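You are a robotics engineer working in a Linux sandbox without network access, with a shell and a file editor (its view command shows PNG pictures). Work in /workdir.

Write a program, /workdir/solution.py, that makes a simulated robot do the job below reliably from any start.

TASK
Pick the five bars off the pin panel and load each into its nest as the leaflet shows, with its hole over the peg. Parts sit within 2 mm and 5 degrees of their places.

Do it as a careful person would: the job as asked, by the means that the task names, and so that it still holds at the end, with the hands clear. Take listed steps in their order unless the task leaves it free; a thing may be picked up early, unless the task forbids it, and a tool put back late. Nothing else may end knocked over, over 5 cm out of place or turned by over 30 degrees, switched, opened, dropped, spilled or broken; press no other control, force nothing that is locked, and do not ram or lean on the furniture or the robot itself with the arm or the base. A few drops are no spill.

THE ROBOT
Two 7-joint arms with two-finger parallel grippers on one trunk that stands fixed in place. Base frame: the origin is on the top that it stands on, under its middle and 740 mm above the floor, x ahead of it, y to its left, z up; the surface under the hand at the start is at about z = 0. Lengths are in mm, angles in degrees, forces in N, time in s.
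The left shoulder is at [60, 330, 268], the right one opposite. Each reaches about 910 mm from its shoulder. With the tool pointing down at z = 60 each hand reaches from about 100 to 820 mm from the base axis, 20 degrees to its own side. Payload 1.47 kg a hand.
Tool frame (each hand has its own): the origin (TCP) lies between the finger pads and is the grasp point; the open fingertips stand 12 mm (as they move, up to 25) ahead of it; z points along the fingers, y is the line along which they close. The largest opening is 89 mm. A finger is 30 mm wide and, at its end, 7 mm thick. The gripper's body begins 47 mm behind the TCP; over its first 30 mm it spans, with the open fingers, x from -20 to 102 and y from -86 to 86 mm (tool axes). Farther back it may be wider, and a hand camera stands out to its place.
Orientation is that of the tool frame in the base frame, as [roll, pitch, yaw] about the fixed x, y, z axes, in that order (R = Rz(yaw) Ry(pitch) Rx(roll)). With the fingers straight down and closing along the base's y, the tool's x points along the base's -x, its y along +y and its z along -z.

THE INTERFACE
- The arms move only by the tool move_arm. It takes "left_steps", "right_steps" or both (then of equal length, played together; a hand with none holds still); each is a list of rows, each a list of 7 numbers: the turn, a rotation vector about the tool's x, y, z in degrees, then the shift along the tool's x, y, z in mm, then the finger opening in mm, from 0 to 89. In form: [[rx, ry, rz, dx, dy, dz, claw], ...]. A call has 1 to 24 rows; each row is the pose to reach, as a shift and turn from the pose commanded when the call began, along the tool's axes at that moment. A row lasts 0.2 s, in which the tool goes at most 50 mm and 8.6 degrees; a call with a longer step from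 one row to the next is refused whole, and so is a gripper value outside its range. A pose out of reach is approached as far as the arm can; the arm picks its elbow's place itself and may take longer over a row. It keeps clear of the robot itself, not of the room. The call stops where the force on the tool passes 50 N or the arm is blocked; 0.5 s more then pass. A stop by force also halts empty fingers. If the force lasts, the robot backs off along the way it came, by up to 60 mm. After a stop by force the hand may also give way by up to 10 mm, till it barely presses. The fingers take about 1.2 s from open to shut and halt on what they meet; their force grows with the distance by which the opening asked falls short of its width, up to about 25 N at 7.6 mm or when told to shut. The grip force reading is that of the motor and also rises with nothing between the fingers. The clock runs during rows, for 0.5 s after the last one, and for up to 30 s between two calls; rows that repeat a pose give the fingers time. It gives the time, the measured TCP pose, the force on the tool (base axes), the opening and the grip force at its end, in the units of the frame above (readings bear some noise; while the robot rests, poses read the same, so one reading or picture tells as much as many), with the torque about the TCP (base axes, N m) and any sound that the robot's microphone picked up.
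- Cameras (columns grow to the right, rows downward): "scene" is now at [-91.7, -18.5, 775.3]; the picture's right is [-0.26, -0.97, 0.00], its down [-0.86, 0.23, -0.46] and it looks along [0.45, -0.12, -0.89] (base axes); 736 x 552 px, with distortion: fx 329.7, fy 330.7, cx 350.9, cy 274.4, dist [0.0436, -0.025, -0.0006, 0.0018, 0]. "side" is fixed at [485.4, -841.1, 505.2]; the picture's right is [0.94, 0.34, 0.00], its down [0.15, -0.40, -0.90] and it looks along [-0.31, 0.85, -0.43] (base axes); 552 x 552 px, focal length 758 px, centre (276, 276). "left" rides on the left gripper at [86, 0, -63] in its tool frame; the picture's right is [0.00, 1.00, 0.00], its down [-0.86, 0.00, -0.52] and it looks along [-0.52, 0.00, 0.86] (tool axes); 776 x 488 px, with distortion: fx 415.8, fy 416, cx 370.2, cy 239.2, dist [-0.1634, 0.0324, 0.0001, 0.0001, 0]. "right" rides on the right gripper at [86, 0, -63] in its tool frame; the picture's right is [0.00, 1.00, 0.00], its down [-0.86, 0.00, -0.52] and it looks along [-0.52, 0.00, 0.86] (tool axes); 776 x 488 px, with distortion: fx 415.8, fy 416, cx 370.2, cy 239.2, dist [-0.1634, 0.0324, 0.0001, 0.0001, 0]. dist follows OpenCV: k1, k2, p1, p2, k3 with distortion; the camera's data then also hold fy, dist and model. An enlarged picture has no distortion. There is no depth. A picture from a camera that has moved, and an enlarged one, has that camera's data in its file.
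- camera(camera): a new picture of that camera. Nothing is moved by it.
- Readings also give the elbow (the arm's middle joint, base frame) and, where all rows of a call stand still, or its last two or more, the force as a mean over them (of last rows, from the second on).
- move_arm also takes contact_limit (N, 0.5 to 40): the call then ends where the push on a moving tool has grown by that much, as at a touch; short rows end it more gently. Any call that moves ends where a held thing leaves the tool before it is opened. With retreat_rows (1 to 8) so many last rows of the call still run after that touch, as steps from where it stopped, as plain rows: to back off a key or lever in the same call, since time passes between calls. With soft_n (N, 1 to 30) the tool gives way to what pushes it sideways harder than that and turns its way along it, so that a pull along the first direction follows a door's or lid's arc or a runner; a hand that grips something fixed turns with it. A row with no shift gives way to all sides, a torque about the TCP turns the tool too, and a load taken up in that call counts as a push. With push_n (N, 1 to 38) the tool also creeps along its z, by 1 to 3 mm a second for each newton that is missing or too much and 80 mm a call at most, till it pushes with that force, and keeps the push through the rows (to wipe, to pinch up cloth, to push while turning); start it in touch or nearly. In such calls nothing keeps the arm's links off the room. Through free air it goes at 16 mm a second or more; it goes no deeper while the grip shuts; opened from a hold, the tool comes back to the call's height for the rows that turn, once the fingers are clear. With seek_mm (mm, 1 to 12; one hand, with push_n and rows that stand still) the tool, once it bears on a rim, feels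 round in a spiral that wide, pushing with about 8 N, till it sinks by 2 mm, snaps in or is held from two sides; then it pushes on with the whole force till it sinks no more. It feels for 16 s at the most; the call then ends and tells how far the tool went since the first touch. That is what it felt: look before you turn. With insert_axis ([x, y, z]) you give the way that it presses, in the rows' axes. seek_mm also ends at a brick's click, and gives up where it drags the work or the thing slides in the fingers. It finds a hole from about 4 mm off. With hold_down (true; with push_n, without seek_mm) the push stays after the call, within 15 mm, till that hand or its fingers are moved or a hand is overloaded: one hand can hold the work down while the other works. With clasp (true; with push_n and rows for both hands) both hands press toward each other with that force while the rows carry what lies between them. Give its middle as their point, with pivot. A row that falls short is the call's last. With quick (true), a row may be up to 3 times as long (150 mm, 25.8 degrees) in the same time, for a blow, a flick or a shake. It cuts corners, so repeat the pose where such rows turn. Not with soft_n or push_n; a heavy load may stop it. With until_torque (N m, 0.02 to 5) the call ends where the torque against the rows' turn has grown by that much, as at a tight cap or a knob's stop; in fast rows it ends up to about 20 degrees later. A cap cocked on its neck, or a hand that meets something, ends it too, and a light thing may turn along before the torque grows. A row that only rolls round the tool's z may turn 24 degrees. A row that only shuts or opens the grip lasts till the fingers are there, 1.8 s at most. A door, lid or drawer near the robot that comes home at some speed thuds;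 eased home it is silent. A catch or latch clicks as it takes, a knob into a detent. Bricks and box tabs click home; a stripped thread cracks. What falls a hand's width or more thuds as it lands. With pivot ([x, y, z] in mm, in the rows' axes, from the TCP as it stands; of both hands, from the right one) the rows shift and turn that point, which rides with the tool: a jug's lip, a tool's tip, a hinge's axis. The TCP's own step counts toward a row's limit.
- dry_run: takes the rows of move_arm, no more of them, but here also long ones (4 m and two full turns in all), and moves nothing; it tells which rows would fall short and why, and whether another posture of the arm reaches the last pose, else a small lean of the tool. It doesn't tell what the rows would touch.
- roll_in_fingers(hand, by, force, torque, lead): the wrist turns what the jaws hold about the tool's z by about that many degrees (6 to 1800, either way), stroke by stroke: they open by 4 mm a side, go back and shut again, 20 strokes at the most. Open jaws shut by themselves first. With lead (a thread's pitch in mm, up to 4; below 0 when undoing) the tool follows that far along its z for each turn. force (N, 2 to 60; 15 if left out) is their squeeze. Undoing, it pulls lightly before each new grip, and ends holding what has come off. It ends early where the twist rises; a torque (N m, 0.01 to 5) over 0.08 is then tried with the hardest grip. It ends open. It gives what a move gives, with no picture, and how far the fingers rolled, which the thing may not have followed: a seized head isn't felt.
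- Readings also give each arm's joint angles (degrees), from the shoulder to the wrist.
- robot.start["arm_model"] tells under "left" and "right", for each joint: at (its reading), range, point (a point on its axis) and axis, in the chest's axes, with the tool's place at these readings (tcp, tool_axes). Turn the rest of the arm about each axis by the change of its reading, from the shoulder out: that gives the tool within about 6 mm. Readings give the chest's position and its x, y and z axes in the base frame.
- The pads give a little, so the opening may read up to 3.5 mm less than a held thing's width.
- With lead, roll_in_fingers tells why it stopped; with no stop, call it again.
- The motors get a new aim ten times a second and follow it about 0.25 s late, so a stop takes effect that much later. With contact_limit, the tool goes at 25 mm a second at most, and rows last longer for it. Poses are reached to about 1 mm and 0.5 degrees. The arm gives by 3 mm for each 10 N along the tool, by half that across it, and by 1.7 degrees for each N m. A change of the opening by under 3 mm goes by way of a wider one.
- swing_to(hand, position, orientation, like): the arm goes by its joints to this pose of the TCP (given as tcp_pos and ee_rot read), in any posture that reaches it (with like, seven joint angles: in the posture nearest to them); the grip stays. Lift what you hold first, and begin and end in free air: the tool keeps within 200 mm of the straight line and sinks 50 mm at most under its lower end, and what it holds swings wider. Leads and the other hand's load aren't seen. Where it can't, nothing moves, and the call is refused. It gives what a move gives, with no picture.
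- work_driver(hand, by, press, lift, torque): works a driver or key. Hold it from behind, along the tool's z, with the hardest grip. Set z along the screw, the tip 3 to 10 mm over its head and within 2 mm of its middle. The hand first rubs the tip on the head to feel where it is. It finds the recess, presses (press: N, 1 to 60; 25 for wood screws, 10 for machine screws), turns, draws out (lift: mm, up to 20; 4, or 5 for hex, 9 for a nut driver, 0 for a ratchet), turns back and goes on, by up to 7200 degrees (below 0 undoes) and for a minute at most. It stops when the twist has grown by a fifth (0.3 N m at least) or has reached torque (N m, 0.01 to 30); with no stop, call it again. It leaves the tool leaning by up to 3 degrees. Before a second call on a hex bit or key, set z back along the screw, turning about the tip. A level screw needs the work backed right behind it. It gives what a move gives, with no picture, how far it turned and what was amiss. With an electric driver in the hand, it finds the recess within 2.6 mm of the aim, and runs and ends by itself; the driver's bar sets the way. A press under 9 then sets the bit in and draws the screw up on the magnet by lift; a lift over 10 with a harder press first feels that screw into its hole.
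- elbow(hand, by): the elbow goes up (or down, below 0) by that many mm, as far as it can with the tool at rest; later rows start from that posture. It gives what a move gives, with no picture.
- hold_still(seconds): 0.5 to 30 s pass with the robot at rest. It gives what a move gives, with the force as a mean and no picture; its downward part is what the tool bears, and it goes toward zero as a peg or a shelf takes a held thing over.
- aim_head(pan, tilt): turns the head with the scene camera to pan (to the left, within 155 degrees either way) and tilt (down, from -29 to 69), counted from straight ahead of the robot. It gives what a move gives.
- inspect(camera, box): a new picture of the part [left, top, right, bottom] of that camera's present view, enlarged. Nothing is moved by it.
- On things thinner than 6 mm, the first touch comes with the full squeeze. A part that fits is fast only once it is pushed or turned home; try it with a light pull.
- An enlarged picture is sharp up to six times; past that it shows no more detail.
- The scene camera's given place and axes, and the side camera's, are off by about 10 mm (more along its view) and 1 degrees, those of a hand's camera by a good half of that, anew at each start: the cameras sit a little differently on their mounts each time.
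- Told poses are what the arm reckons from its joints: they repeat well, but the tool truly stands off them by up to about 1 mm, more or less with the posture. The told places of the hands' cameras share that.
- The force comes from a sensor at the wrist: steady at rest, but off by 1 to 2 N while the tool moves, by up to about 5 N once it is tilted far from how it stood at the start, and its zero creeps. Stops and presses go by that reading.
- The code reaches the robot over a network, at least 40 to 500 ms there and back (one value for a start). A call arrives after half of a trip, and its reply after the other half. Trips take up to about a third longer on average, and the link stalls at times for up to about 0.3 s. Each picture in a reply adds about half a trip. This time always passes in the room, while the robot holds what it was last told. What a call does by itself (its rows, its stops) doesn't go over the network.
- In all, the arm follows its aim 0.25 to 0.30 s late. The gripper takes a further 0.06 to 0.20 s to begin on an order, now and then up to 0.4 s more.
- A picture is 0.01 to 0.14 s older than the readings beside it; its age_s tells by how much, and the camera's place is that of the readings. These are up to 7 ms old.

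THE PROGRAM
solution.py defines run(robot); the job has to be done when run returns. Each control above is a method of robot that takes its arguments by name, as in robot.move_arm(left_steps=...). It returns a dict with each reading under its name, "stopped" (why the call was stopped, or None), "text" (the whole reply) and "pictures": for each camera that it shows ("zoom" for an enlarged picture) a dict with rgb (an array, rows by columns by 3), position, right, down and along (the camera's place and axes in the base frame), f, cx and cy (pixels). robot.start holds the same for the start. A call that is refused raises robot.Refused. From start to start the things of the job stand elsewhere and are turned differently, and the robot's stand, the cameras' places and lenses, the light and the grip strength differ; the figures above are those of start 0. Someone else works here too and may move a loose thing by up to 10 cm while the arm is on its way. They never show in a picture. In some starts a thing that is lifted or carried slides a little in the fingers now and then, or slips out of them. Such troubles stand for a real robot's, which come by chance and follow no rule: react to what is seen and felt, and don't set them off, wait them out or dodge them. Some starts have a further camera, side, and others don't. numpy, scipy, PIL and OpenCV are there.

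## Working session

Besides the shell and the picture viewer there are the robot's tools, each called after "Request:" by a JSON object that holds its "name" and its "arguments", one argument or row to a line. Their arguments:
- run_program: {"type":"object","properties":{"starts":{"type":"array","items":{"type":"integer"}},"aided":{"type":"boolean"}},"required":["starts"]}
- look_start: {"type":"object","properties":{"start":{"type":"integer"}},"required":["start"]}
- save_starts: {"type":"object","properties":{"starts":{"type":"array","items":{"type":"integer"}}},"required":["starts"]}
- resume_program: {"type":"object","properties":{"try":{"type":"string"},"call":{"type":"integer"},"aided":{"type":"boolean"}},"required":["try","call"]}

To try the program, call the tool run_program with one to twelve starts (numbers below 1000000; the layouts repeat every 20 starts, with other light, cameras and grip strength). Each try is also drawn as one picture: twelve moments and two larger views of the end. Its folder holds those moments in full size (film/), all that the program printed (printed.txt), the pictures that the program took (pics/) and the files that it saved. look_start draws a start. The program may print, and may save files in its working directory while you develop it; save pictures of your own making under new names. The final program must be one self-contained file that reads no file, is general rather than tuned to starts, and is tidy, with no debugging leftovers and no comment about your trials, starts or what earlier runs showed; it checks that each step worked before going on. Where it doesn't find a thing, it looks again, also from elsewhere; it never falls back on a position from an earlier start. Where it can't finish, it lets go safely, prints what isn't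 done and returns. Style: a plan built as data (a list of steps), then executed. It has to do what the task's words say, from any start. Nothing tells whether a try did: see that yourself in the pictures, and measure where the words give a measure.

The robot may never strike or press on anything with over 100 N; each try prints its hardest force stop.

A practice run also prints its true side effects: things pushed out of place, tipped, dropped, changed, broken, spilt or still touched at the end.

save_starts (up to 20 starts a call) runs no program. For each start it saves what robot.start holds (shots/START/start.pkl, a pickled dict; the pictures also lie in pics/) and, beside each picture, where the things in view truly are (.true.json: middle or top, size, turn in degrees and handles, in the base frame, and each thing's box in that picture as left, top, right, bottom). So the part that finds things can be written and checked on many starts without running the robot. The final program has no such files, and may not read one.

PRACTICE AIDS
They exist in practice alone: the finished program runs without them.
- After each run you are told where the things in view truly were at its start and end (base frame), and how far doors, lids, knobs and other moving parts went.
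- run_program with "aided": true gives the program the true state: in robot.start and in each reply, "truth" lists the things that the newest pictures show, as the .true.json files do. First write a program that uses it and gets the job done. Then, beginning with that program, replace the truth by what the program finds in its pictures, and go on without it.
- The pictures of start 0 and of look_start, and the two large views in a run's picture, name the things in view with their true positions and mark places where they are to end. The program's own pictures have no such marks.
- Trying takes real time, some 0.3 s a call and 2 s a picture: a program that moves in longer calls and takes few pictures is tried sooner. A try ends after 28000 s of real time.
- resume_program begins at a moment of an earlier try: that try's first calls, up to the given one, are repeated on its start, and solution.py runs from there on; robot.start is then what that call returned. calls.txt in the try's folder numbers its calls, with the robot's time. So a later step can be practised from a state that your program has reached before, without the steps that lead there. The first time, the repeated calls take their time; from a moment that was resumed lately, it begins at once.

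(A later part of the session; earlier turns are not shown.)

Request:
{"name": "run_program", "arguments": {
  "starts": [100,101,102,103,104,105,106,107,108,109,110,113]
}}

```text
start 100: the program ran to its end; ended at 419 s after 258 calls; force stops 0; side effects: none; picture: runs/015_start100/film.png
truly, at the start (base frame, mm): drilled brass bar middle [209.0, 98.0, 27.0], turned 87.0 degrees; drilled black bar middle [205.0, 195.0, 34.0], turned -90.0 degrees; drilled blue bar middle [205.0, -45.0, 34.0], turned -90.0 degrees; drilled steel bar middle [205.0, 135.0, 34.0], turned 90.0 degrees; drilled red bar middle [201.0, 37.0, 27.0], turned 90.0 degrees; leaflet middle [521.0, -167.0, 133.0], turned -96.0 degrees
truly, at the end (base frame, mm): drilled brass bar middle [201.0, -16.0, 31.0], turned 137.0 degrees; drilled black bar middle [209.0, -215.0, 49.0], turned -90.0 degrees; drilled blue bar middle [209.0, -275.0, 49.0], turned -90.0 degrees; drilled steel bar middle [208.0, -335.0, 49.0], turned -90.0 degrees; drilled red bar middle [208.0, -395.0, 49.0], turned -90.0 degrees; leaflet middle [521.0, -167.0, 133.0], turned -96.0 degrees
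.08 -0.16  0.02] 12.9
   hand steel [ 0.02  0.25 -0.96  0.09 -0.12 -0.06] 0.0 0.94 5
   hand steel [-0.01  0.23 -0.95 -0.01 -0.16 -0.1 ] 0.0 0.94 5
   down 0.1 [ 3.72  0.38 10.96  0.1  -0.01 -0.02]
   refit steel [ 0.25 -0.2  -0.02 -0.   -0.09 -0.03] 1.0 0.75 0.25
  pick red z 26.9 tip [ 0.  0. -2.] lean 0 22.0 to [204.93  15.36  34.01]
   refit red [-0.12  0.07  0.01 -0.   -0.03 -0.06] 1.0 1.0 0.25
   refit red [-0.11  0.08 -0.05  0.    0.06  0.02] 1.0 1.0 0.25
   grip [-0.19 -0.23  0.09 -0.09  0.02 -0.03] 12.9
   hand red [ 0.07 -0.25  0.17 -0.21 -0.12 -0.2 ] 0.62 1.0 8
   hand red [ 0.03 -0.26  0.12 -0.38 -0.25 -0.21] 0.5 1.0 6
   down -1.5 [-0.25  0.46 10.03 -0.19  0.06 -0.2 ]
   refit red [-0.1   0.04 -0.02 -0.    0.08 -0.06] 1.0 1.0 0.0
  pick red z 34.0 tip [ 0.   0.  -4.5] lean -12 22.0 to [ 207.35 -394.63   48.92]
   refit red [0.4  0.05 0.01 0.   0.01 0.03] 1.0 1.0 0.0
   refit red [ 0.08  0.   -0.07 -0.    0.03  0.01] 1.0 0.96 0.25
   grip [-0.43  0.04  0.01  0.16  0.15  0.21] 12.9
   hand red [ 0.07  0.22 -0.44  0.11  0.11 -0.1 ] 0.25 1.0 3
   hand red [ 0.04  0.23 -0.48 -0.1   0.16 -0.11] 0.25 0.99 2
   down 0.6 [ 2.53  0.48 11.8   0.19 -0.12  0.05]
   refit red [ 0.41 -0.17 -0.03  0.   -0.03 -0.06] 1.0 0.79 0.56
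  pick brass z 26.9 tip [ 0.  0. -2.] lean 0 22.0 to [ 207.69 -154.63   48.92]
   refit brass [-0.1  -0.    0.01 -0.   -0.09  0.07] 1.0 1.0 0.25
   refit brass [ 0.02 -0.04 -0.01 -0.01 -0.02 -0.05] 1.0 1.0 0.25
   grip [-0.49 -0.36 -0.3  -0.25  0.27 -0.48] 13.3
   [stop 198] stopped in row 17 (right hand): the held thing left the tool; the commanded pose is now the measured one
the brass bar has left the fingers; trying again
could not load the brass bar into nest 1: the fingers have no room at the brass bar
   check red 0.75 1.0 1.0
   check blue 0.56 1.0 1.0
   check black 0.56 0.89 0.88
   check steel 0.25 1.0 1.0
could not load the brass bar into nest 1: the fingers have no room at the brass bar
   check red 0.35 1.0 1.0
   check blue 0.71 1.0 1.0
   check black 0.56 0.88 0.86
   check steel 0.25 1.0 1.0
could not load the brass bar into nest 1: the fingers have no room at the brass bar
   check red 0.35 1.0 1.0
   check blue 0.71 1.0 0.99
   check black 0.56 0.89 0.96
   check steel 0.25 1.0 1.0
could not load the brass bar into nest 1: the fingers have no room at the brass bar
   check red 0.75 1.0 1.0
   check blue 0.71 1.0 1.0
   check black 0.56 0.84 0.89
   check steel 0.25 1.0 1.0
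NOT DONE: the brass bar is not in its nest

start 101: the program ran to its end; ended at 395 s after 246 calls; force stops 0; side effects: none; picture: runs/015_start101/film.png
truly, at the start (base frame, mm): drilled brass bar middle [161.0, -158.0, 34.0], turned 135.0 degrees; drilled black bar middle [102.0, -79.0, 27.0], turned -43.0 degrees; drilled blue bar middle [247.0, -240.0, 34.0], turned -45.0 degrees; drilled steel bar middle [120.0, -113.0, 34.0], turned 135.0 degrees; drilled red bar middle [222.0, -212.0, 27.0], turned 136.0 degrees; leaflet middle [427.0, -114.0, 133.0], turned -49.0 degrees
truly, at the end (base frame, mm): drilled brass bar middle [328.0, -316.0, 49.0], turned -45.0 degrees; drilled black bar middle [370.0, -359.0, 49.0], turned -45.0 degrees; drilled blue bar middle [413.0, -401.0, 49.0], turned -45.0 degrees; drilled steel bar middle [455.0, -443.0, 49.0], turned -45.0 degrees; drilled red bar middle [497.0, -486.0, 49.0], turned -45.0 degrees; leaflet middle [427.0, -114.0, 133.0], turned -49.0 degrees
1 ] 0.0 1.0 7
   down 0.3 [ 1.24 -0.28 11.75  0.06 -0.17 -0.14]
   refit brass [-0.27 -0.12  0.05  0.   -0.2   0.05] 1.0 1.0 0.25
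  pick steel z 33.9 tip [ 0.  0. -7.] lean 0 22.0 to [ 454.55 -443.09   48.99]
   refit steel [-0.01  0.    0.01  0.01 -0.13 -0.06] 1.0 1.0 0.0
   refit steel [-0.17  0.13 -0.    0.   -0.2   0.04] 0.96 1.0 0.35
   grip [-0.46  0.4  -0.37 -0.17 -0.25 -0.32] 12.8
   hand steel [ 0.07  0.05  0.29 -0.21  0.08  0.12] 0.5 1.0 14
   hand steel [-0.07  0.1   0.44 -0.    0.22  0.06] 0.5 1.0 11
   down 0.0 [ 0.03 -0.34 11.51  0.11  0.03  0.06]
   refit steel [ 0.09 -0.28  0.04 -0.   -0.14 -0.24] 1.0 1.0 0.35
  pick red z 27.0 tip [ 0.   0.  -0.5] lean 6 22.0 to [ 496.99 -485.5    48.99]
   refit red [-0.08 -0.    0.01 -0.    0.01 -0.02] 1.0 1.0 0.25
   refit red [-0.03  0.   -0.01 -0.01  0.02  0.04] 1.0 1.0 0.5
   grip [0.45 0.21 0.51 0.1  0.09 0.28] 12.8
   hand red [ 0.02  0.15 -0.34 -0.02 -0.14  0.14] 0.5 1.0 9
   hand red [-0.    0.16 -0.35  0.28 -0.22  0.07] 0.5 1.0 5
   down 0.1 [ 1.24 -0.68 11.54 -0.28 -0.11 -0.01]
   refit red [-0.4  -0.49  0.05 -0.   -0.2  -0.01] 0.95 0.96 0.5
  pick black z 26.9 tip [-7.5  0.  -2. ] lean 0 22.0 to [ 73.94 -74.23  34.04]
   [dry 164] (row 8: joint 7 at its end ; short by 0.0 mm and 8.0 degrees; another posture of the arm
   refit black [-0.15  0.04  0.02 -0.   -0.08 -0.05] 1.0 1.0 0.0
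   refit black [-0.02  0.02 -0.02  0.01 -0.08  0.03] 1.0 1.0 0.0
   grip [ 0.24 -0.05 -0.05 -0.22 -0.34 -0.1 ] 12.8
   hand black [-0.05  0.06 -0.58 -0.3  -0.11  0.03] 0.0 1.0 4
   hand black [-0.02  0.07 -0.57 -0.34 -0.08  0.04] 0.0 1.0 2
   down 0.2 [-0.14 -0.03 11.75  0.01 -0.09  0.28]
   refit black [-0.26 -0.5   0.01  0.    0.02 -0.41] 0.94 1.0 0.0
  pick black z 34.0 tip [ 0.  0. -7.] lean 0 22.0 to [ 369.66 -358.28   48.99]
   refit black [ 0.03  0.02  0.01  0.01 -0.02 -0.  ] 0.92 1.0 0.0
   refit black [-0.05  0.12  0.02  0.01 -0.05  0.18] 0.86 1.0 0.25
   grip [-0.15 -0.57  0.61  0.18  0.01  0.06] 12.8
   [dry 218] (row 21: joint 3, 7 at its end ; short by 1.0 mm and 3.0 degrees; another posture of the
   hand black [-0.07  0.11 -0.45 -0.04 -0.23  0.06] 0.5 1.0 12
   hand black [-0.1   0.13 -0.44  0.31 -0.27  0.06] 0.5 1.0 9
   down 0.3 [-0.38 -0.38 11.82  0.02 -0.11 -0.05]
   refit black [-0.37 -0.58  0.05  0.01 -0.24  0.15] 0.75 1.0 0.0
   check red 0.56 1.0 1.0
   check brass 0.56 1.0 1.0
   check blue 0.35 1.0 0.99
   check black 0.9 0.86 0.65
   check steel 0.5 1.0 1.0
all five bars are in their nests

start 102: the program ran to its end; ended at 601 s after 325 calls; force stops 0; side effects: none; picture: runs/015_start102/film.png
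truly, at the start (base frame, mm): drilled brass bar middle [170.0, -145.0, 32.0], turned 131.0 degrees; drilled black bar middle [110.0, -89.0, 27.0], turned -28.0 degrees; drilled blue bar middle [223.0, -234.0, 27.0], turned -43.0 degrees; drilled steel bar middle [144.0, -119.0, 27.0], turned 131.0 degrees; drilled red bar middle [205.0, -198.0, 34.0], turned 135.0 degrees; leaflet middle [437.0, -111.0, 133.0], turned -28.0 degrees
truly, at the end (base frame, mm): drilled brass bar middle [328.0, -316.0, 49.0], turned -45.0 degrees; drilled black bar middle [370.0, -359.0, 49.0], turned -45.0 degrees; drilled blue bar middle [412.0, -402.0, 49.0], turned -45.0 degrees; drilled steel bar middle [455.0, -444.0, 49.0], turned -45.0 degrees; drilled red bar middle [497.0, -486.0, 49.0], turned -45.0 degrees; leaflet middle [437.0, -111.0, 133.0], turned -28.0 degrees
.0 1.0 0.35
   grip [-0.6  -0.11 -0.08  0.34 -0.1  -0.05] 12.7
   hand blue [-0.01  0.08 -0.11  0.28  0.15  0.08] 0.0 1.0 2
   hand blue [ 0.01  0.17 -0.11  0.45  0.22 -0.07] 0.0 1.0 0
   down 0.1 [ 1.29  0.3  11.54 -0.03 -0.02  0.16]
   refit blue [ 0.05 -0.29 -0.    0.01 -0.02 -0.09] 1.0 0.75 0.5
  pick black z 27.0 tip [-10.5   0.   -2. ] lean 0 22.0 to [ 74.31 -74.28  34.07]
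   refit black [-0.06  0.15 -0.   -0.   -0.02 -0.01] 0.95 1.0 0.0
   refit black [ 0.07  0.08 -0.03  0.   -0.04  0.04] 0.93 1.0 0.25
   grip [-0.43  0.18  0.02 -0.01  0.04  0.04] 13.3
   hand black [-0.05  0.11 -0.73 -0.22  0.3   0.  ] 1.0 1.0 5
   hand black [-0.02  0.15 -0.71  0.11  0.27 -0.07] 1.0 1.0 3
   down 0.4 [-0.98  0.62 11.87  0.22 -0.2  -0.15]
   refit black [-0.65 -0.44 -0.02  0.   -0.05  0.22] 1.0 0.88 0.35
  pick black z 34.0 tip [ 0.  0. -7.] lean 0 22.0 to [ 369.43 -358.92   48.94]
   refit black [-0.11  0.07 -0.03 -0.    0.14 -0.09] 0.84 1.0 0.0
   refit black [-0.08  0.04  0.    0.   -0.07  0.17] 0.91 1.0 0.25
   grip [-0.25  0.22  0.25  0.   -0.    0.04] 12.7
   hand black [ 0.14 -0.18 -1.82 -0.21  0.44 -0.1 ] 0.5 0.98 14
   hand black [ 0.03 -0.12 -1.88  0.34  0.3  -0.  ] 0.5 1.0 9
   down 0.2 [ 0.62 -0.31 11.73 -0.12 -0.08 -0.07]
   refit black [-0.76 -0.63  0.01 -0.   -0.1  -0.05] 0.79 0.84 4.5
  pick steel z 27.0 tip [ 9.  0. -2.] lean 0 18.0 to [ 116.69 -116.76   34.07]
   refit steel [-0.14 -0.   -0.02 -0.    0.05  0.07] 1.0 0.88 0.25
   refit steel [ 0.02 -0.01 -0.02 -0.    0.04 -0.05] 0.98 0.88 0.25
   grip [ 0.35  0.32  0.4   0.09 -0.05 -0.09] 12.7
   hand steel [-0.   -0.09 -0.66  0.19 -0.65 -0.04] 1.0 1.0 6
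   hand steel [ 0.01 -0.08 -0.72  0.16 -0.71 -0.04] 0.88 1.0 5
   down 0.6 [-0.9   0.25 12.02  0.23 -0.31 -0.04]
   refit steel [-0.09  0.1   0.02 -0.   -0.09  0.13] 1.0 1.0 0.0
  pick steel z 34.1 tip [ 1.5  0.  -7. ] lean 0 22.0 to [ 454.19 -443.86   48.94]
   refit steel [-0.04  0.01  0.02 -0.   -0.05 -0.05] 1.0 1.0 0.0
   refit steel [ 0.06  0.01  0.05  0.   -0.12  0.01] 1.0 1.0 0.25
   grip [-0.06 -0.    0.3   0.08 -0.1   0.01] 12.7
   hand steel [ 0.04 -0.18 -0.05  0.36 -0.09  0.18] 0.31 1.0 12
   hand steel [-0.03 -0.19  0.03  0.23 -0.05  0.13] 0.42 1.0 9
   down -0.1 [-0.22 -0.74 11.35  0.2  -0.24  0.02]
   refit steel [-0.39 -0.39  0.04 -0.   -0.14 -0.3 ] 1.0 1.0 0.25
   check red 0.35 1.0 1.0
   check brass 1.0 0.97 0.88
   check blue 0.9 0.96 0.93
   check black 1.06 0.79 0.48
   check steel 0.56 1.0 1.0
all five bars are in their nests

start 103: the program ran to its end; ended at 479 s after 308 calls; force stops 0; side effects: none; picture: runs/015_start103/film.png
truly, at the start (base frame, mm): drilled brass bar middle [168.0, -182.0, 27.0], turned 125.0 degrees; drilled black bar middle [78.0, -71.0, 34.0], turned -45.0 degrees; drilled blue bar middle [255.0, -232.0, 34.0], turned -44.0 degrees; drilled steel bar middle [102.0, -94.0, 27.0], turned 131.0 degrees; drilled red bar middle [210.0, -222.0, 27.0], turned 141.0 degrees; leaflet middle [410.0, -121.0, 133.0], turned -50.0 degrees
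truly, at the end (base frame, mm): drilled brass bar middle [328.0, -316.0, 49.0], turned -45.0 degrees; drilled black bar middle [370.0, -358.0, 49.0], turned -45.0 degrees; drilled blue bar middle [413.0, -401.0, 49.0], turned -45.0 degrees; drilled steel bar middle [455.0, -444.0, 49.0], turned -45.0 degrees; drilled red bar middle [497.0, -486.0, 49.0], turned -45.0 degrees; leaflet middle [410.0, -121.0, 133.0], turned -50.0 degrees
02  0.   -0.18 -0.05] 0.99 0.91 0.25
   grip [ 0.31  0.41 -0.21  0.14 -0.24 -0.26] 13.2
   hand steel [0.02 0.2  0.2  0.53 0.09 0.3 ] 0.37 1.0 12
   hand steel [-0.14  0.18  0.38  0.46  0.27  0.27] 0.31 1.0 9
   down -0.2 [ 0.02 -0.47 11.32 -0.02  0.06  0.04]
   refit steel [ 0.1  -0.46  0.03  0.   -0.13 -0.09] 1.0 1.0 0.25
  pick red z 26.9 tip [-9.   0.  -0.5] lean 6 22.0 to [ 201.63 -201.82   34.02]
   refit red [-0.14  0.05  0.01  0.01  0.01 -0.04] 1.0 1.0 0.0
   refit red [-0.03  0.05 -0.03  0.    0.09  0.04] 1.0 1.0 0.25
   grip [ 0.19 -0.73 -0.1  -0.35  0.13  0.03] 12.9
   hand red [ 0.02  0.27 -0.27 -0.57 -0.17  0.08] 0.25 1.0 8
   hand red [-0.03  0.23 -0.21 -0.54 -0.19  0.1 ] 0.25 0.91 5
   down 0.3 [ 2.09 -0.06 11.63 -0.25 -0.1  -0.16]
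   refit red [-0.91  0.08 -0.01 -0.    0.03  0.15] 1.0 1.0 0.0
  pick red z 34.0 tip [ 0.  0. -7.] lean 6 22.0 to [ 496.81 -486.51   49.01]
   refit red [ 0.11 -0.04  0.   -0.01 -0.   -0.01] 1.0 1.0 0.25
   refit red [-0.04  0.02 -0.06 -0.01  0.06  0.03] 1.0 0.98 0.25
   grip [ 0.32  0.24 -0.   -0.   -0.17  0.07] 12.9
   hand red [ 0.06  0.18 -0.13  0.1  -0.13  0.1 ] 0.0 0.98 8
   hand red [-0.    0.16 -0.12 -0.27 -0.23  0.07] 0.0 0.98 5
   down 0.2 [ 1.3  -0.02 11.63  0.01 -0.22 -0.08]
   refit red [-0.21  0.06  0.04  0.   -0.18  0.18] 1.0 1.0 0.25
  pick brass z 26.9 tip [-9.   0.  -0.5] lean 6 22.0 to [ 159.26 -159.34   34.02]
   refit brass [-0.12 -0.   -0.   -0.   -0.03 -0.12] 1.0 1.0 0.25
   refit brass [-0.05  0.07 -0.02  0.   -0.01  0.03] 0.99 1.0 0.35
   grip [-0.19 -0.29 -0.01  0.03 -0.14  0.02] 12.9
   hand brass [ 0.06  0.28  0.16 -0.13  0.04  0.17] 0.25 1.0 7
   hand brass [ 0.05  0.3   0.18 -0.13  0.05  0.24] 0.25 1.0 5
   down 0.3 [ 1.94 -0.09 11.64 -0.16  0.01  0.03]
   refit brass [-0.4  -0.21 -0.    0.    0.   -0.15] 1.0 0.99 0.25
  pick brass z 34.0 tip [ 0.  0. -7.] lean 6 22.0 to [ 327.35 -316.56   49.01]
   refit brass [ 0.05  0.02  0.    0.   -0.04 -0.01] 1.0 1.0 0.25
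   refit brass [-0.07 -0.04 -0.04 -0.   -0.    0.01] 1.0 0.96 0.25
   grip [ 0.3   0.04 -0.35 -0.31 -0.14  0.12] 12.9
   hand brass [-0.04  0.33  0.24 -0.27 -0.21  0.02] 0.0 0.96 10
   hand brass [-0.07  0.23  0.22  0.07 -0.19  0.23] 0.0 0.94 7
   down 0.4 [ 0.64 -0.22 11.88 -0.01 -0.19 -0.15]
   refit brass [ 0.32 -0.56  0.03  0.   -0.09 -0.01] 1.0 1.0 0.56
   check red 1.03 1.0 1.0
   check brass 1.27 1.0 0.95
   check blue 0.0 0.99 1.0
   check black 0.71 0.82 0.8
   check steel 0.56 1.0 1.0
all five bars are in their nests

start 104: the simulator could not run this start; take another

start 105: the program ran to its end; ended at 490 s after 300 calls; force stops 0; side effects: none; picture: runs/015_start105/film.png
truly, at the start (base frame, mm): drilled brass bar middle [139.0, -145.0, 27.0], turned 130.0 degrees; drilled black bar middle [78.0, -71.0, 34.0], turned -45.0 degrees; drilled blue bar middle [235.0, -214.0, 27.0], turned -39.0 degrees; drilled steel bar middle [100.0, -96.0, 27.0], turned 131.0 degrees; drilled red bar middle [207.0, -196.0, 34.0], turned 133.0 degrees; leaflet middle [407.0, -123.0, 133.0], turned -36.0 degrees
truly, at the end (base frame, mm): drilled brass bar middle [328.0, -316.0, 49.0], turned -45.0 degrees; drilled black bar middle [370.0, -358.0, 49.0], turned -45.0 degrees; drilled blue bar middle [218.0, -271.0, 32.0], turned -45.0 degrees; drilled steel bar middle [455.0, -443.0, 49.0], turned -45.0 degrees; drilled red bar middle [498.0, -486.0, 49.0], turned -45.0 degrees; leaflet middle [407.0, -123.0, 133.0], turned -36.0 degrees
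the fingers have no room at the blue bar
  pick steel z 27.0 tip [ 0.  0. -2.] lean 0 22.0 to [ 454.7  -443.94   49.  ]
   refit steel [-0.08 -0.17 -0.03 -0.    0.1   0.11] 0.92 1.0 0.0
   refit steel [-0.01 -0.   -0.04 -0.02 -0.03 -0.09] 0.96 1.0 0.25
   grip [ 0.07 -0.01 -0.34 -0.12 -0.25 -0.04] 13.2
   [dry 178] (row 23: joint 3, 7 at its end ; short by 2.0 mm and 3.0 degrees; another posture of the
   hand steel [-0.01  0.35 -2.78  0.21 -0.59  0.1 ] 0.38 1.0 12
   hand steel [-0.05  0.32 -2.71  0.1  -0.54  0.1 ] 0.29 1.0 10
   down -0.0 [-0.37 -0.65 11.47  0.1  -0.18  0.07]
   refit steel [ 0.15 -0.43  0.04 -0.   -0.13 -0.22] 1.0 0.88 0.0
  pick brass z 26.9 tip [-4.5  0.  -1.2] lean 3 22.0 to [ 120.82 -113.16   34.02]
   refit brass [-0.08 -0.01  0.01 -0.01 -0.1   0.08] 1.0 1.0 0.25
   refit brass [-0.06 -0.19 -0.05 -0.01  0.11  0.19] 1.0 1.0 0.35
   grip [-0.14 -0.1   0.2   0.02 -0.03 -0.03] 12.9
   hand brass [ 0.09  0.32 -0.02  0.08  0.09 -0.04] 0.0 1.0 6
   hand brass [ 0.07  0.36 -0.05 -0.1  -0.02 -0.02] 0.0 1.0 3
   down -0.2 [ 0.86 -0.36 11.3   0.31  0.03  0.11]
   refit brass [-0.09 -0.39 -0.01 -0.   -0.03 -0.22] 1.0 0.93 0.25
  pick brass z 34.0 tip [ 0.  0. -7.] lean 0 22.0 to [ 327.63 -316.44   49.  ]
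   refit brass [ 0.01  0.01 -0.   -0.   -0.03  0.02] 1.0 1.0 0.0
   refit brass [-0.06  0.03 -0.02 -0.01 -0.07  0.02] 1.0 1.0 0.25
   grip [ 0.09  0.2   0.38  0.08 -0.11 -0.09] 12.9
   [dry 246] (row 23: joint 3, 7 at its end ; short by 1.0 mm and 5.0 degrees; another posture of the
   hand brass [ 0.02  0.33 -0.46  0.12 -0.05  0.04] 0.5 0.95 10
   hand brass [-0.09  0.4  -1.31  0.13 -0.01 -0.11] 0.5 1.0 6
   down -0.2 [ 0.04 -0.35 11.34 -0.03 -0.03  0.04]
   refit brass [ 0.04 -0.34  0.04  0.   -0.16 -0.11] 1.0 1.0 0.0
   check red 0.56 1.0 1.0
   check brass 1.0 1.0 0.98
   check black 0.56 0.87 0.89
   check steel 0.56 1.0 1.0
could not load the blue bar into nest 3: the fingers have no room at the blue bar
   check red 0.56 1.0 1.0
   check brass 1.0 1.0 0.95
   check black 0.56 0.9 0.89
   check steel 0.56 1.0 1.0
could not load the blue bar into nest 3: the fingers have no room at the blue bar
   check red 0.56 1.0 1.0
   check brass 1.03 1.0 0.97
   check black 0.5 0.95 0.86
   check steel 0.56 1.0 1.0
could not load the blue bar into nest 3: the fingers have no room at the blue bar
   check red 0.71 1.0 1.0
   check brass 1.25 1.0 0.98
   check black 0.56 0.83 0.77
   check steel 0.71 1.0 0.99
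NOT DONE: the blue bar is not in its nest

start 106: the program ran to its end; ended at 581 s after 317 calls; force stops 0; side effects: none; picture: runs/015_start106/film.png
truly, at the start (base frame, mm): drilled brass bar middle [193.0, -4.0, 27.0], turned 77.0 degrees; drilled black bar middle [190.0, 97.0, 33.0], turned -85.0 degrees; drilled blue bar middle [205.0, -145.0, 34.0], turned -90.0 degrees; drilled steel bar middle [205.0, 35.0, 34.0], turned 90.0 degrees; drilled red bar middle [213.0, -53.0, 27.0], turned 92.0 degrees; leaflet middle [500.0, -296.0, 133.0], turned -75.0 degrees
truly, at the end (base frame, mm): drilled brass bar middle [188.0, 16.0, 27.0], turned -45.0 degrees; drilled black bar middle [208.0, -315.0, 49.0], turned -90.0 degrees; drilled blue bar middle [209.0, -375.0, 49.0], turned -90.0 degrees; drilled steel bar middle [209.0, -436.0, 49.0], turned -90.0 degrees; drilled red bar middle [208.0, -495.0, 49.0], turned -90.0 degrees; leaflet middle [500.0, -296.0, 133.0], turned -75.0 degrees
.07] 0.5 1.0 10
   [stop 190] stopped in row 3 (right hand): the held thing left the tool; the commanded pose is now the measured one
the red bar has left the fingers; trying again
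  pick brass z 26.9 tip [-10.5   0.   -2. ] lean 0 22.0 to [200.11  34.96  34.03]
   refit brass [-0.06 -0.07 -0.    0.01 -0.07 -0.05] 1.0 1.0 0.25
   refit brass [-0.    0.03 -0.03  0.02 -0.04  0.03] 1.0 1.0 0.25
   grip [ 0.16  0.22  0.46  0.08 -0.1  -0.1 ] 13.2
   hand brass [ 0.02 -0.06 -0.02 -0.15 -0.16 -0.18] 0.25 1.0 7
   hand brass [ 0.05 -0.05 -0.07  0.12 -0.18 -0.14] 0.25 1.0 4
   down 0.2 [ 0.6  -0.42 11.63 -0.52 -0.14 -0.22]
   refit brass [-0.76 -0.53 -0.    0.   -0.    0.24] 1.0 0.97 0.25
  pick brass z 34.0 tip [-1.5  0.  -4.5] lean -12 22.0 to [ 207.54 -255.     48.95]
   refit brass [ 0.54  0.05  0.02 -0.    0.1   0.06] 1.0 0.84 0.0
   refit brass [ 0.01 -0.03  0.01 -0.    0.07  0.02] 1.0 0.92 0.25
   grip [-0.35 -0.3   0.63 -0.11 -0.31 -0.32] 12.9
   [stop 251] stopped in row 1 (right hand): the held thing left the tool; the commanded pose is now the measured one
the brass bar has left the fingers; trying again
  pick brass z 34.0 tip [-1.5  0.  -2. ] lean -12 22.0 to [ 207.54 -255.     48.95]
   refit brass [ 0.45  0.08 -0.    0.   -0.03  0.02] 1.0 0.93 0.25
   refit brass [ 0.02 -0.02  0.   -0.    0.07 -0.01] 1.0 0.96 0.25
   grip [ 0.36  0.05  0.61 -0.18 -0.26  0.17] 13.2
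   [stop 276] stopped in row 1 (right hand): the held thing left the tool; the commanded pose is now the measured one
the brass bar has left the fingers; trying again
could not load the brass bar into nest 1: the fingers have no room at the brass bar
   [dry 288] (row 14: the arm would meet the robot's body; short by 0.0 mm and 6.0 degrees; another posture of the arm reac
   check red 1.06 1.0 1.0
   check blue 0.5 1.0 1.0
   check black 0.5 0.85 0.95
   check steel 0.71 0.99 0.97
could not load the brass bar into nest 1: the fingers have no room at the brass bar
   check red 0.9 1.0 1.0
   check blue 0.5 1.0 1.0
   check black 0.75 0.9 0.89
   check steel 0.9 1.0 0.99
could not load the brass bar into nest 1: the fingers have no room at the brass bar
   check red 0.71 1.0 1.0
   check blue 0.5 1.0 1.0
   check black 0.56 0.81 0.86
   check steel 0.9 1.0 1.0
could not load the brass bar into nest 1: the fingers have no room at the brass bar
   check red 0.25 1.0 1.0
   check blue 0.5 1.0 1.0
   check black 0.75 0.9 0.86
   check steel 0.71 1.0 1.0
NOT DONE: the brass bar is not in its nest

start 107: the program ran to its end; ended at 580 s after 367 calls; force stops 0; side effects: none; picture: runs/015_start107/film.png
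truly, at the start (base frame, mm): drilled brass bar middle [145.0, -137.0, 27.0], turned 125.0 degrees; drilled black bar middle [67.0, -81.0, 33.0], turned -45.0 degrees; drilled blue bar middle [239.0, -251.0, 33.0], turned -45.0 degrees; drilled steel bar middle [120.0, -113.0, 34.0], turned 135.0 degrees; drilled red bar middle [178.0, -190.0, 27.0], turned 140.0 degrees; leaflet middle [431.0, -134.0, 133.0], turned -59.0 degrees
truly, at the end (base frame, mm): drilled brass bar middle [328.0, -316.0, 49.0], turned -45.0 degrees; drilled black bar middle [370.0, -359.0, 49.0], turned -45.0 degrees; drilled blue bar middle [412.0, -402.0, 49.0], turned -45.0 degrees; drilled steel bar middle [455.0, -443.0, 49.0], turned -45.0 degrees; drilled red bar middle [497.0, -486.0, 49.0], turned -45.0 degrees; leaflet middle [431.0, -134.0, 133.0], turned -59.0 degrees
  0.   -0.    0.02 -0.07] 1.0 1.0 0.25
   refit blue [ 0.01 -0.06 -0.02  0.    0.01 -0.02] 1.0 1.0 0.25
   grip [-0.3   0.14  0.53 -0.07  0.04 -0.2 ] 12.8
   hand blue [ 0.06  0.04 -3.33 -0.09  2.45 -0.51] 0.5 0.99 4
   hand blue [ 0.   -0.03 -3.44  0.06  2.62 -0.18] 0.5 1.0 1
   down -0.6 [ 0.16 -0.03 10.93 -0.04 -0.2  -0.11]
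   refit blue [-0.33 -0.54  0.04  0.    0.14  0.06] 1.0 1.0 0.25
  pick red z 27.0 tip [-7.5  0.  -0.5] lean 6 22.0 to [ 159.78 -158.36   34.06]
   refit red [-0.07  0.16 -0.01 -0.   -0.02 -0.08] 1.0 1.0 0.35
   refit red [ 0.03  0.08 -0.02 -0.    0.02  0.03] 1.0 1.0 0.35
   grip [ 0.26  0.74 -0.31 -0.02 -0.12  0.01] 12.8
   hand red [ 0.1   0.09 -0.3   0.1  -0.02  0.03] 0.12 1.0 8
   hand red [ 0.07  0.06 -0.26  0.21 -0.   -0.05] 0.12 1.0 4
   down -0.0 [ 1.36 -0.07 11.38 -0.19 -0.1   0.02]
   refit red [-0.02 -0.48 -0.01 -0.   -0.01 -0.25] 1.0 1.0 0.35
  pick red z 34.0 tip [ 0.   0.  -1.2] lean 9 22.0 to [ 495.47 -487.45   48.93]
   refit red [ 0.04  0.   -0.02 -0.    0.08  0.06] 1.0 1.0 0.35
   refit red [-0.12 -0.01 -0.06 -0.   -0.01  0.  ] 1.0 1.0 0.35
   grip [-0.   -0.12  0.37 -0.   -0.15  0.23] 12.8
   hand red [ 0.07  0.04  0.02  0.14 -0.13 -0.18] 0.5 1.0 9
   hand red [ 0.04  0.04 -0.06  0.23 -0.09 -0.1 ] 0.5 1.0 5
   down 0.1 [ 1.4  -0.44 11.51  0.23 -0.07  0.09]
   refit red [-0.03 -0.25  0.05  0.   -0.21 -0.35] 0.96 0.9 0.35
  pick brass z 27.0 tip [ 0.   0.  -1.2] lean 3 22.0 to [ 327.01 -316.51   48.93]
   refit brass [-0.11  0.06 -0.   -0.   -0.06 -0.12] 1.0 1.0 0.25
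   refit brass [ 0.01  0.   -0.02 -0.01 -0.03 -0.01] 1.0 1.0 0.25
   grip [ 0.26 -0.27 -0.79 -0.02  0.14  0.13] 13.3
   [stop 313] stopped in row 1 (right hand): the held thing left the tool; the commanded pose is now the measured one
the brass bar has left the fingers; trying again
  pick brass z 27.0 tip [ 1.5  0.  -1.2] lean 3 22.0 to [ 327.01 -316.51   48.93]
   refit brass [ 0.01  0.26  0.01 -0.    0.01  0.19] 1.0 1.0 0.35
   refit brass [-0.07  0.03 -0.03 -0.   -0.01  0.03] 1.0 1.0 0.35
   grip [-0.2   0.03 -0.05 -0.06 -0.04  0.01] 12.8
   hand brass [ 0.02 -0.05  0.08  0.57 -0.09 -0.04] 0.5 1.0 13
   hand brass [ 0.03  0.01  0.03  0.09 -0.07 -0.11] 0.5 1.0 7
   down -0.2 [ 0.23 -0.32 11.31  0.14  0.01  0.16]
   refit brass [ 0.21 -0.24  0.05 -0.   -0.19 -0.4 ] 1.0 0.95 0.25
   check red 0.56 1.0 1.0
   check brass 1.03 1.0 0.98
   check blue 1.25 0.99 0.92
   check black 0.56 0.83 0.59
   check steel 0.9 0.97 0.99
all five bars are in their nests

start 108: the simulator could not run this start; take another

start 109: the program ran to its end; ended at 415 s after 262 calls; force stops 0; side effects: none; picture: runs/015_start109/film.png
truly, at the start (base frame, mm): drilled brass bar middle [216.0, 75.0, 34.0], turned 90.0 degrees; drilled black bar middle [205.0, 195.0, 34.0], turned -90.0 degrees; drilled blue bar middle [205.0, -45.0, 34.0], turned -90.0 degrees; drilled steel bar middle [205.0, 135.0, 34.0], turned 90.0 degrees; drilled red bar middle [205.0, 15.0, 34.0], turned 90.0 degrees; leaflet middle [481.0, -174.0, 133.0], turned -93.0 degrees
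truly, at the end (base frame, mm): drilled brass bar middle [209.0, -155.0, 49.0], turned -90.0 degrees; drilled black bar middle [208.0, -215.0, 49.0], turned -90.0 degrees; drilled blue bar middle [208.0, -275.0, 49.0], turned -90.0 degrees; drilled steel bar middle [209.0, -335.0, 49.0], turned -90.0 degrees; drilled red bar middle [209.0, -395.0, 49.0], turned -90.0 degrees; leaflet middle [481.0, -174.0, 133.0], turned -93.0 degrees
75 13
   hand brass [-0.04 -0.03  0.02  0.1   0.32  0.01] 0.0 1.0 9
   down -0.2 [-0.21  0.2  11.34  0.07  0.05  0.05]
   refit brass [ 0.29  0.2   0.03 -0.   -0.13 -0.1 ] 1.0 1.0 0.25
  pick red z 33.9 tip [ 0.   0.  -4.5] lean -12 22.0 to [ 207.96 -394.95   49.01]
   refit red [0.25 0.19 0.01 0.   0.09 0.02] 1.0 1.0 0.25
   refit red [ 0.03 -0.   -0.02  0.    0.07 -0.08] 1.0 0.97 0.25
   grip [-0.3   0.27 -0.53  0.03 -0.14 -0.09] 12.8
   hand red [ 0.   -0.02 -0.43 -0.02 -0.13  0.13] 0.0 0.97 3
   hand red [-0.    0.07 -0.45 -0.06 -0.07  0.07] 0.0 0.98 3
   down 0.5 [ 2.86 -0.48 11.6   0.09 -0.17  0.08]
   refit red [ 0.6   0.31 -0.01 -0.   -0.01 -0.24] 0.97 0.72 0.75
  pick black z 33.9 tip [ 0.  0. -7.] lean -6 22.0 to [ 208.1  -214.95   49.01]
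   refit black [-0.29  0.18  0.   -0.   -0.05  0.  ] 0.83 1.0 0.25
   refit black [ 0.02  0.01  0.    0.   -0.06  0.09] 0.81 1.0 0.25
   grip [-0.43 -0.22 -0.16 -0.17  0.25  0.07] 12.8
   hand black [ 0.07 -0.03  0.   -0.17  0.03  0.03] 0.5 1.0 15
the black bar sits too far off in the fingers; trying again
   hand black [ 0.06 -0.03  0.01 -0.08  0.1   0.02] 0.5 1.0 10
   hand black [ 0.04 -0.03  0.02 -0.29  0.11  0.08] 0.5 1.0 6
   down 0.2 [-0.94  0.69 11.67  0.28 -0.04 -0.08]
   refit black [ 0.21  0.32 -0.01  0.    0.03  0.06] 0.75 1.0 0.25
  pick black z 33.9 tip [-1.5  0.  -2. ] lean -6 22.0 to [ 208.1  -214.95   49.01]
   refit black [-0.06 -0.01  0.   -0.   -0.04 -0.08] 0.83 1.0 0.35
   refit black [ 0.01 -0.   -0.   -0.   -0.08  0.01] 0.83 1.0 0.35
   grip [-0.23 -0.27  0.8   0.16 -0.12  0.04] 12.8
   hand black [ 0.05 -0.04  0.01  0.38 -0.11 -0.  ] 0.5 1.0 16
   hand black [ 0.04 -0.05  0.03  0.36 -0.13 -0.01] 0.5 0.96 12
   down 0.2 [-0.96  0.28 11.61  0.11 -0.1   0.14]
   refit black [-0.37 -0.03  0.03  0.   -0.14 -0.6 ] 0.75 0.97 0.0
  pick steel z 33.9 tip [-1.5  0.  -4.5] lean -15 22.0 to [ 208.   -334.95   49.01]
   refit steel [ 0.28 -0.07  0.03  0.    0.14 -0.01] 1.0 1.0 0.25
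   refit steel [0.07 0.   0.01 0.   0.12 0.01] 1.0 0.99 0.25
   grip [-0.71  0.15  0.36  0.08  0.17  0.05] 12.8
   hand steel [-0.   -0.04 -0.18 -0.29 -0.17  0.27] 0.0 0.97 2
   hand steel [ 0.01 -0.05 -0.18 -0.05 -0.16  0.17] 0.0 0.96 3
   down 0.6 [ 3.39 -0.02 11.63  0.06 -0.23 -0.06]
   refit steel [ 0.76 -0.16  0.01  0.   -0.01 -0.19] 1.0 0.98 0.0
   check red 0.9 1.0 1.0
   check brass 0.35 0.99 1.0
   check blue 0.9 0.99 0.97
   check black 0.56 0.82 0.84
   check steel 0.56 0.94 0.96
all five bars are in their nests

start 110: the program ran to its end; ended at 690 s after 454 calls; force stops 0; side effects: none; picture: runs/015_start110/film.png
truly, at the start (base frame, mm): drilled brass bar middle [203.0, 0.0, 27.0], turned 86.0 degrees; drilled black bar middle [205.0, 95.0, 34.0], turned -90.0 degrees; drilled blue bar middle [198.0, -120.0, 27.0], turned -82.0 degrees; drilled steel bar middle [192.0, 55.0, 27.0], turned 85.0 degrees; drilled red bar middle [190.0, -50.0, 27.0], turned 92.0 degrees; leaflet middle [411.0, -251.0, 133.0], turned -103.0 degrees
truly, at the end (base frame, mm): drilled brass bar middle [208.0, -255.0, 49.0], turned -90.0 degrees; drilled black bar middle [208.0, -315.0, 49.0], turned -90.0 degrees; drilled blue bar middle [198.0, -120.0, 27.0], turned -82.0 degrees; drilled steel bar middle [208.0, -435.0, 49.0], turned -90.0 degrees; drilled red bar middle [208.0, -495.0, 49.0], turned -90.0 degrees; leaflet middle [411.0, -251.0, 133.0], turned -103.0 degrees
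2] 0.98 1.0 0.0
   refit steel [ 0.04 -0.02  0.03 -0.01 -0.07 -0.03] 0.99 1.0 0.0
   grip [-0.    0.27 -0.17  0.11 -0.11 -0.24] 12.8
   [dry 329] (row 8: the arm would meet the robot's body; short by 0.0 mm and 8.0 degrees; another posture of the arm reach
   hand steel [ 0.06  0.12 -0.7  -0.03  2.55 -0.09] 0.5 1.0 14
the steel bar sits too far off in the fingers; trying again
   hand steel [ 0.29  0.14 -1.03 -0.03  2.22 -0.07] 0.5 1.0 9
   hand steel [ 0.21  0.12 -0.88 -0.12  2.27 -0.09] 0.5 1.0 6
   down -0.4 [-1.53  0.17 11.02  0.13  0.09  0.08]
   refit steel [ 1.01  0.2  -0.05  0.    0.24 -0.16] 1.0 1.0 0.35
  pick steel z 33.9 tip [-1.5  0.  -2. ] lean -9 22.0 to [ 208.39 -435.7    49.07]
   refit steel [-0.59  0.    0.03  0.   -0.14  0.01] 1.0 1.0 0.0
   refit steel [ 0.01 -0.    0.07 -0.01 -0.3   0.01] 1.0 0.91 0.25
   grip [ 0.37  0.04 -0.24  0.1   0.08 -0.18] 12.8
   [dry 374] (row 14: the arm would meet the robot's body; short by 20.0 mm and 2.0 degrees; another posture of the arm rea
   hand steel [-0.12  0.15 -1.36  0.05  0.14 -0.12] 0.5 1.0 12
   hand steel [ 0.03  0.12 -1.66  0.03 -0.08 -0.02] 0.26 0.94 12
   down 0.2 [-2.34 -0.15 11.49 -0.13  0.09 -0.23]
   refit steel [-0.25 -0.18  0.02 -0.01 -0.09 -0.04] 1.0 1.0 0.25
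  pick black z 34.0 tip [-1.5  0.  -4.5] lean -15 22.0 to [ 208.61 -315.7    49.07]
   refit black [ 0.13 -0.44 -0.01  0.01 -0.1  -0.03] 0.9 1.0 0.25
   refit black [ 0.05 -0.04 -0.06  0.   -0.07  0.1 ] 0.91 1.0 0.35
   grip [ 0.05  0.28 -0.1  -0.25  0.26  0.11] 12.8
   hand black [-0.05 -0.18  0.2  -0.21 -0.06 -0.11] 0.0 0.91 6
   hand black [-0.05 -0.19  0.14 -0.05  0.03 -0.08] 0.0 1.0 5
   down -0.3 [ 3.43  0.22 10.68  0.17 -0.12  0.01]
   refit black [ 0.2  -0.36  0.   -0.    0.04  0.03] 0.81 0.87 0.25
   check red 0.35 1.0 1.0
   check brass 0.9 1.0 1.0
   check black 0.35 0.86 0.84
   check steel 0.25 1.0 1.0
could not load the blue bar into nest 3: the fingers have no room at the blue bar
   check red 0.35 1.0 1.0
   check brass 0.9 1.0 1.0
   check black 0.25 0.88 0.88
   check steel 0.25 0.99 0.99
could not load the blue bar into nest 3: the fingers have no room at the blue bar
   check red 0.79 1.0 1.0
   check brass 0.9 1.0 1.0
   check black 0.35 0.91 0.9
   check steel 0.5 1.0 0.99
could not load the blue bar into nest 3: the fingers have no room at the blue bar
   check red 0.35 1.0 1.0
   check brass 0.9 1.0 1.0
   check black 0.35 0.9 0.84
   check steel 0.25 1.0 0.99
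NOT DONE: the blue bar is not in its nest

start 113: the program ran to its end; ended at 425 s after 243 calls; force stops 0; side effects: none; picture: runs/015_start113/film.png
truly, at the start (base frame, mm): drilled brass bar middle [198.0, -120.0, 34.0], turned 135.0 degrees; drilled black bar middle [113.0, -35.0, 34.0], turned -45.0 degrees; drilled blue bar middle [267.0, -190.0, 27.0], turned -44.0 degrees; drilled steel bar middle [161.0, -101.0, 27.0], turned 139.0 degrees; drilled red bar middle [240.0, -163.0, 34.0], turned 135.0 degrees; leaflet middle [436.0, -33.0, 133.0], turned -59.0 degrees
truly, at the end (base frame, mm): drilled brass bar middle [362.0, -280.0, 49.0], turned -45.0 degrees; drilled black bar middle [406.0, -323.0, 49.0], turned -45.0 degrees; drilled blue bar middle [447.0, -366.0, 49.0], turned -45.0 degrees; drilled steel bar middle [490.0, -408.0, 49.0], turned -45.0 degrees; drilled red bar middle [533.0, -451.0, 49.0], turned -45.0 degrees; leaflet middle [436.0, -33.0, 133.0], turned -59.0 degrees
 [-0.12 -0.29 11.37  0.02 -0.01 -0.  ]
   refit red [ 0.02 -0.47  0.03 -0.   -0.04 -0.11] 0.94 1.0 0.25
  pick black z 34.0 tip [ 0.  0. -7.] lean 0 22.0 to [ 405.17 -323.27   48.95]
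   [dry 103] (row 9: joint 7 at its end ; short by 0.0 mm and 9.0 degrees; another posture of the arm
   refit black [-0.32  0.15 -0.03  0.    0.11 -0.08] 0.75 1.0 0.25
   refit black [-0.06  0.01 -0.06  0.01  0.03 -0.02] 0.78 1.0 0.25
   grip [ 0.49  0.07  0.38  0.08  0.11 -0.01] 12.8
   hand black [ 0.06  0.31 -0.28 -0.08 -0.29  0.03] 0.0 1.0 14
   hand black [-0.01  0.34 -0.29 -0.03 -0.38  0.14] 0.0 1.0 10
   down 0.7 [-0.43 -0.18 12.15 -0.24 -0.17  0.19]
   refit black [-0.07 -0.47  0.02 -0.   -0.08 -0.12] 0.76 0.96 0.35
  pick blue z 27.0 tip [ 0.  0. -2.] lean 0 22.0 to [ 447.56 -365.74   48.95]
   refit blue [ 0.19 -0.05 -0.    0.01  0.02  0.02] 1.0 1.0 0.25
   refit blue [-0.04 -0.12 -0.04  0.   -0.09  0.09] 1.0 1.0 0.25
   grip [ 0.15 -0.52  0.32 -0.07 -0.23 -0.33] 13.2
   hand blue [-0.04 -0.36 -0.    0.17 -0.16  0.07] 0.5 1.0 1
   hand blue [-0.1  -0.3  -0.09  0.22 -0.08 -0.04] 0.5 1.0 2
   down -0.3 [ 0.12 -0.59 11.15  0.24  0.2  -0.13]
   refit blue [-0.05  0.01 -0.    0.   -0.05  0.18] 1.0 0.75 0.25
  pick steel z 26.9 tip [-9.  0. -2.] lean 0 22.0 to [152.24 -81.31  34.06]
   refit steel [ 2.15  0.08 -0.05  0.    0.24 -0.07] 1.0 0.54 2.25
   refit steel [-2.3   0.05  0.03 -0.01 -0.1  -0.02] 1.0 0.88 0.0
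   grip [ 0.15  0.24 -0.07 -0.26 -0.11  0.03] 12.8
   hand steel [ 0.11  0.22 -0.1  -0.12 -0.23  0.  ] 0.25 0.99 7
   hand steel [ 0.05  0.23 -0.12 -0.47 -0.31  0.03] 0.24 1.0 3
   down 0.3 [ 0.21 -0.42 11.74  0.43 -0.09  0.06]
   refit steel [-0.38  0.28  0.02 -0.   -0.06 -0.11] 1.0 1.0 0.0
  pick steel z 34.1 tip [ 0.  0. -7.] lean 0 22.0 to [ 489.95 -408.2    48.95]
   refit steel [ 0.27 -0.05  0.   -0.   -0.03 -0.12] 1.0 0.92 0.25
   refit steel [-0.26  0.13  0.01 -0.01 -0.09 -0.01] 1.0 0.97 0.35
   grip [ 0.42  0.2  -0.04 -0.03 -0.12 -0.16] 12.8
   [dry 218] (row 1: joint 3, 7 at its end ; short by 2.0 mm and 5.0 degrees; another posture of the 
   hand steel [-0.03  0.18 -0.14  0.02 -0.08  0.08] 0.25 1.0 11
   hand steel [-0.07  0.19 -0.13  0.06 -0.09  0.09] 0.25 1.0 9
   down 0.2 [-0.27 -0.39 11.73 -0.01 -0.26  0.17]
   refit steel [-0.15 -0.43  0.04 -0.   -0.13 -0.18] 1.0 1.0 0.25
   check red 0.56 1.0 1.0
   check brass 0.71 0.92 1.0
   check blue 0.71 0.99 0.99
   check black 1.52 0.85 0.61
   check steel 0.56 0.96 0.98
all five bars are in their nests
```

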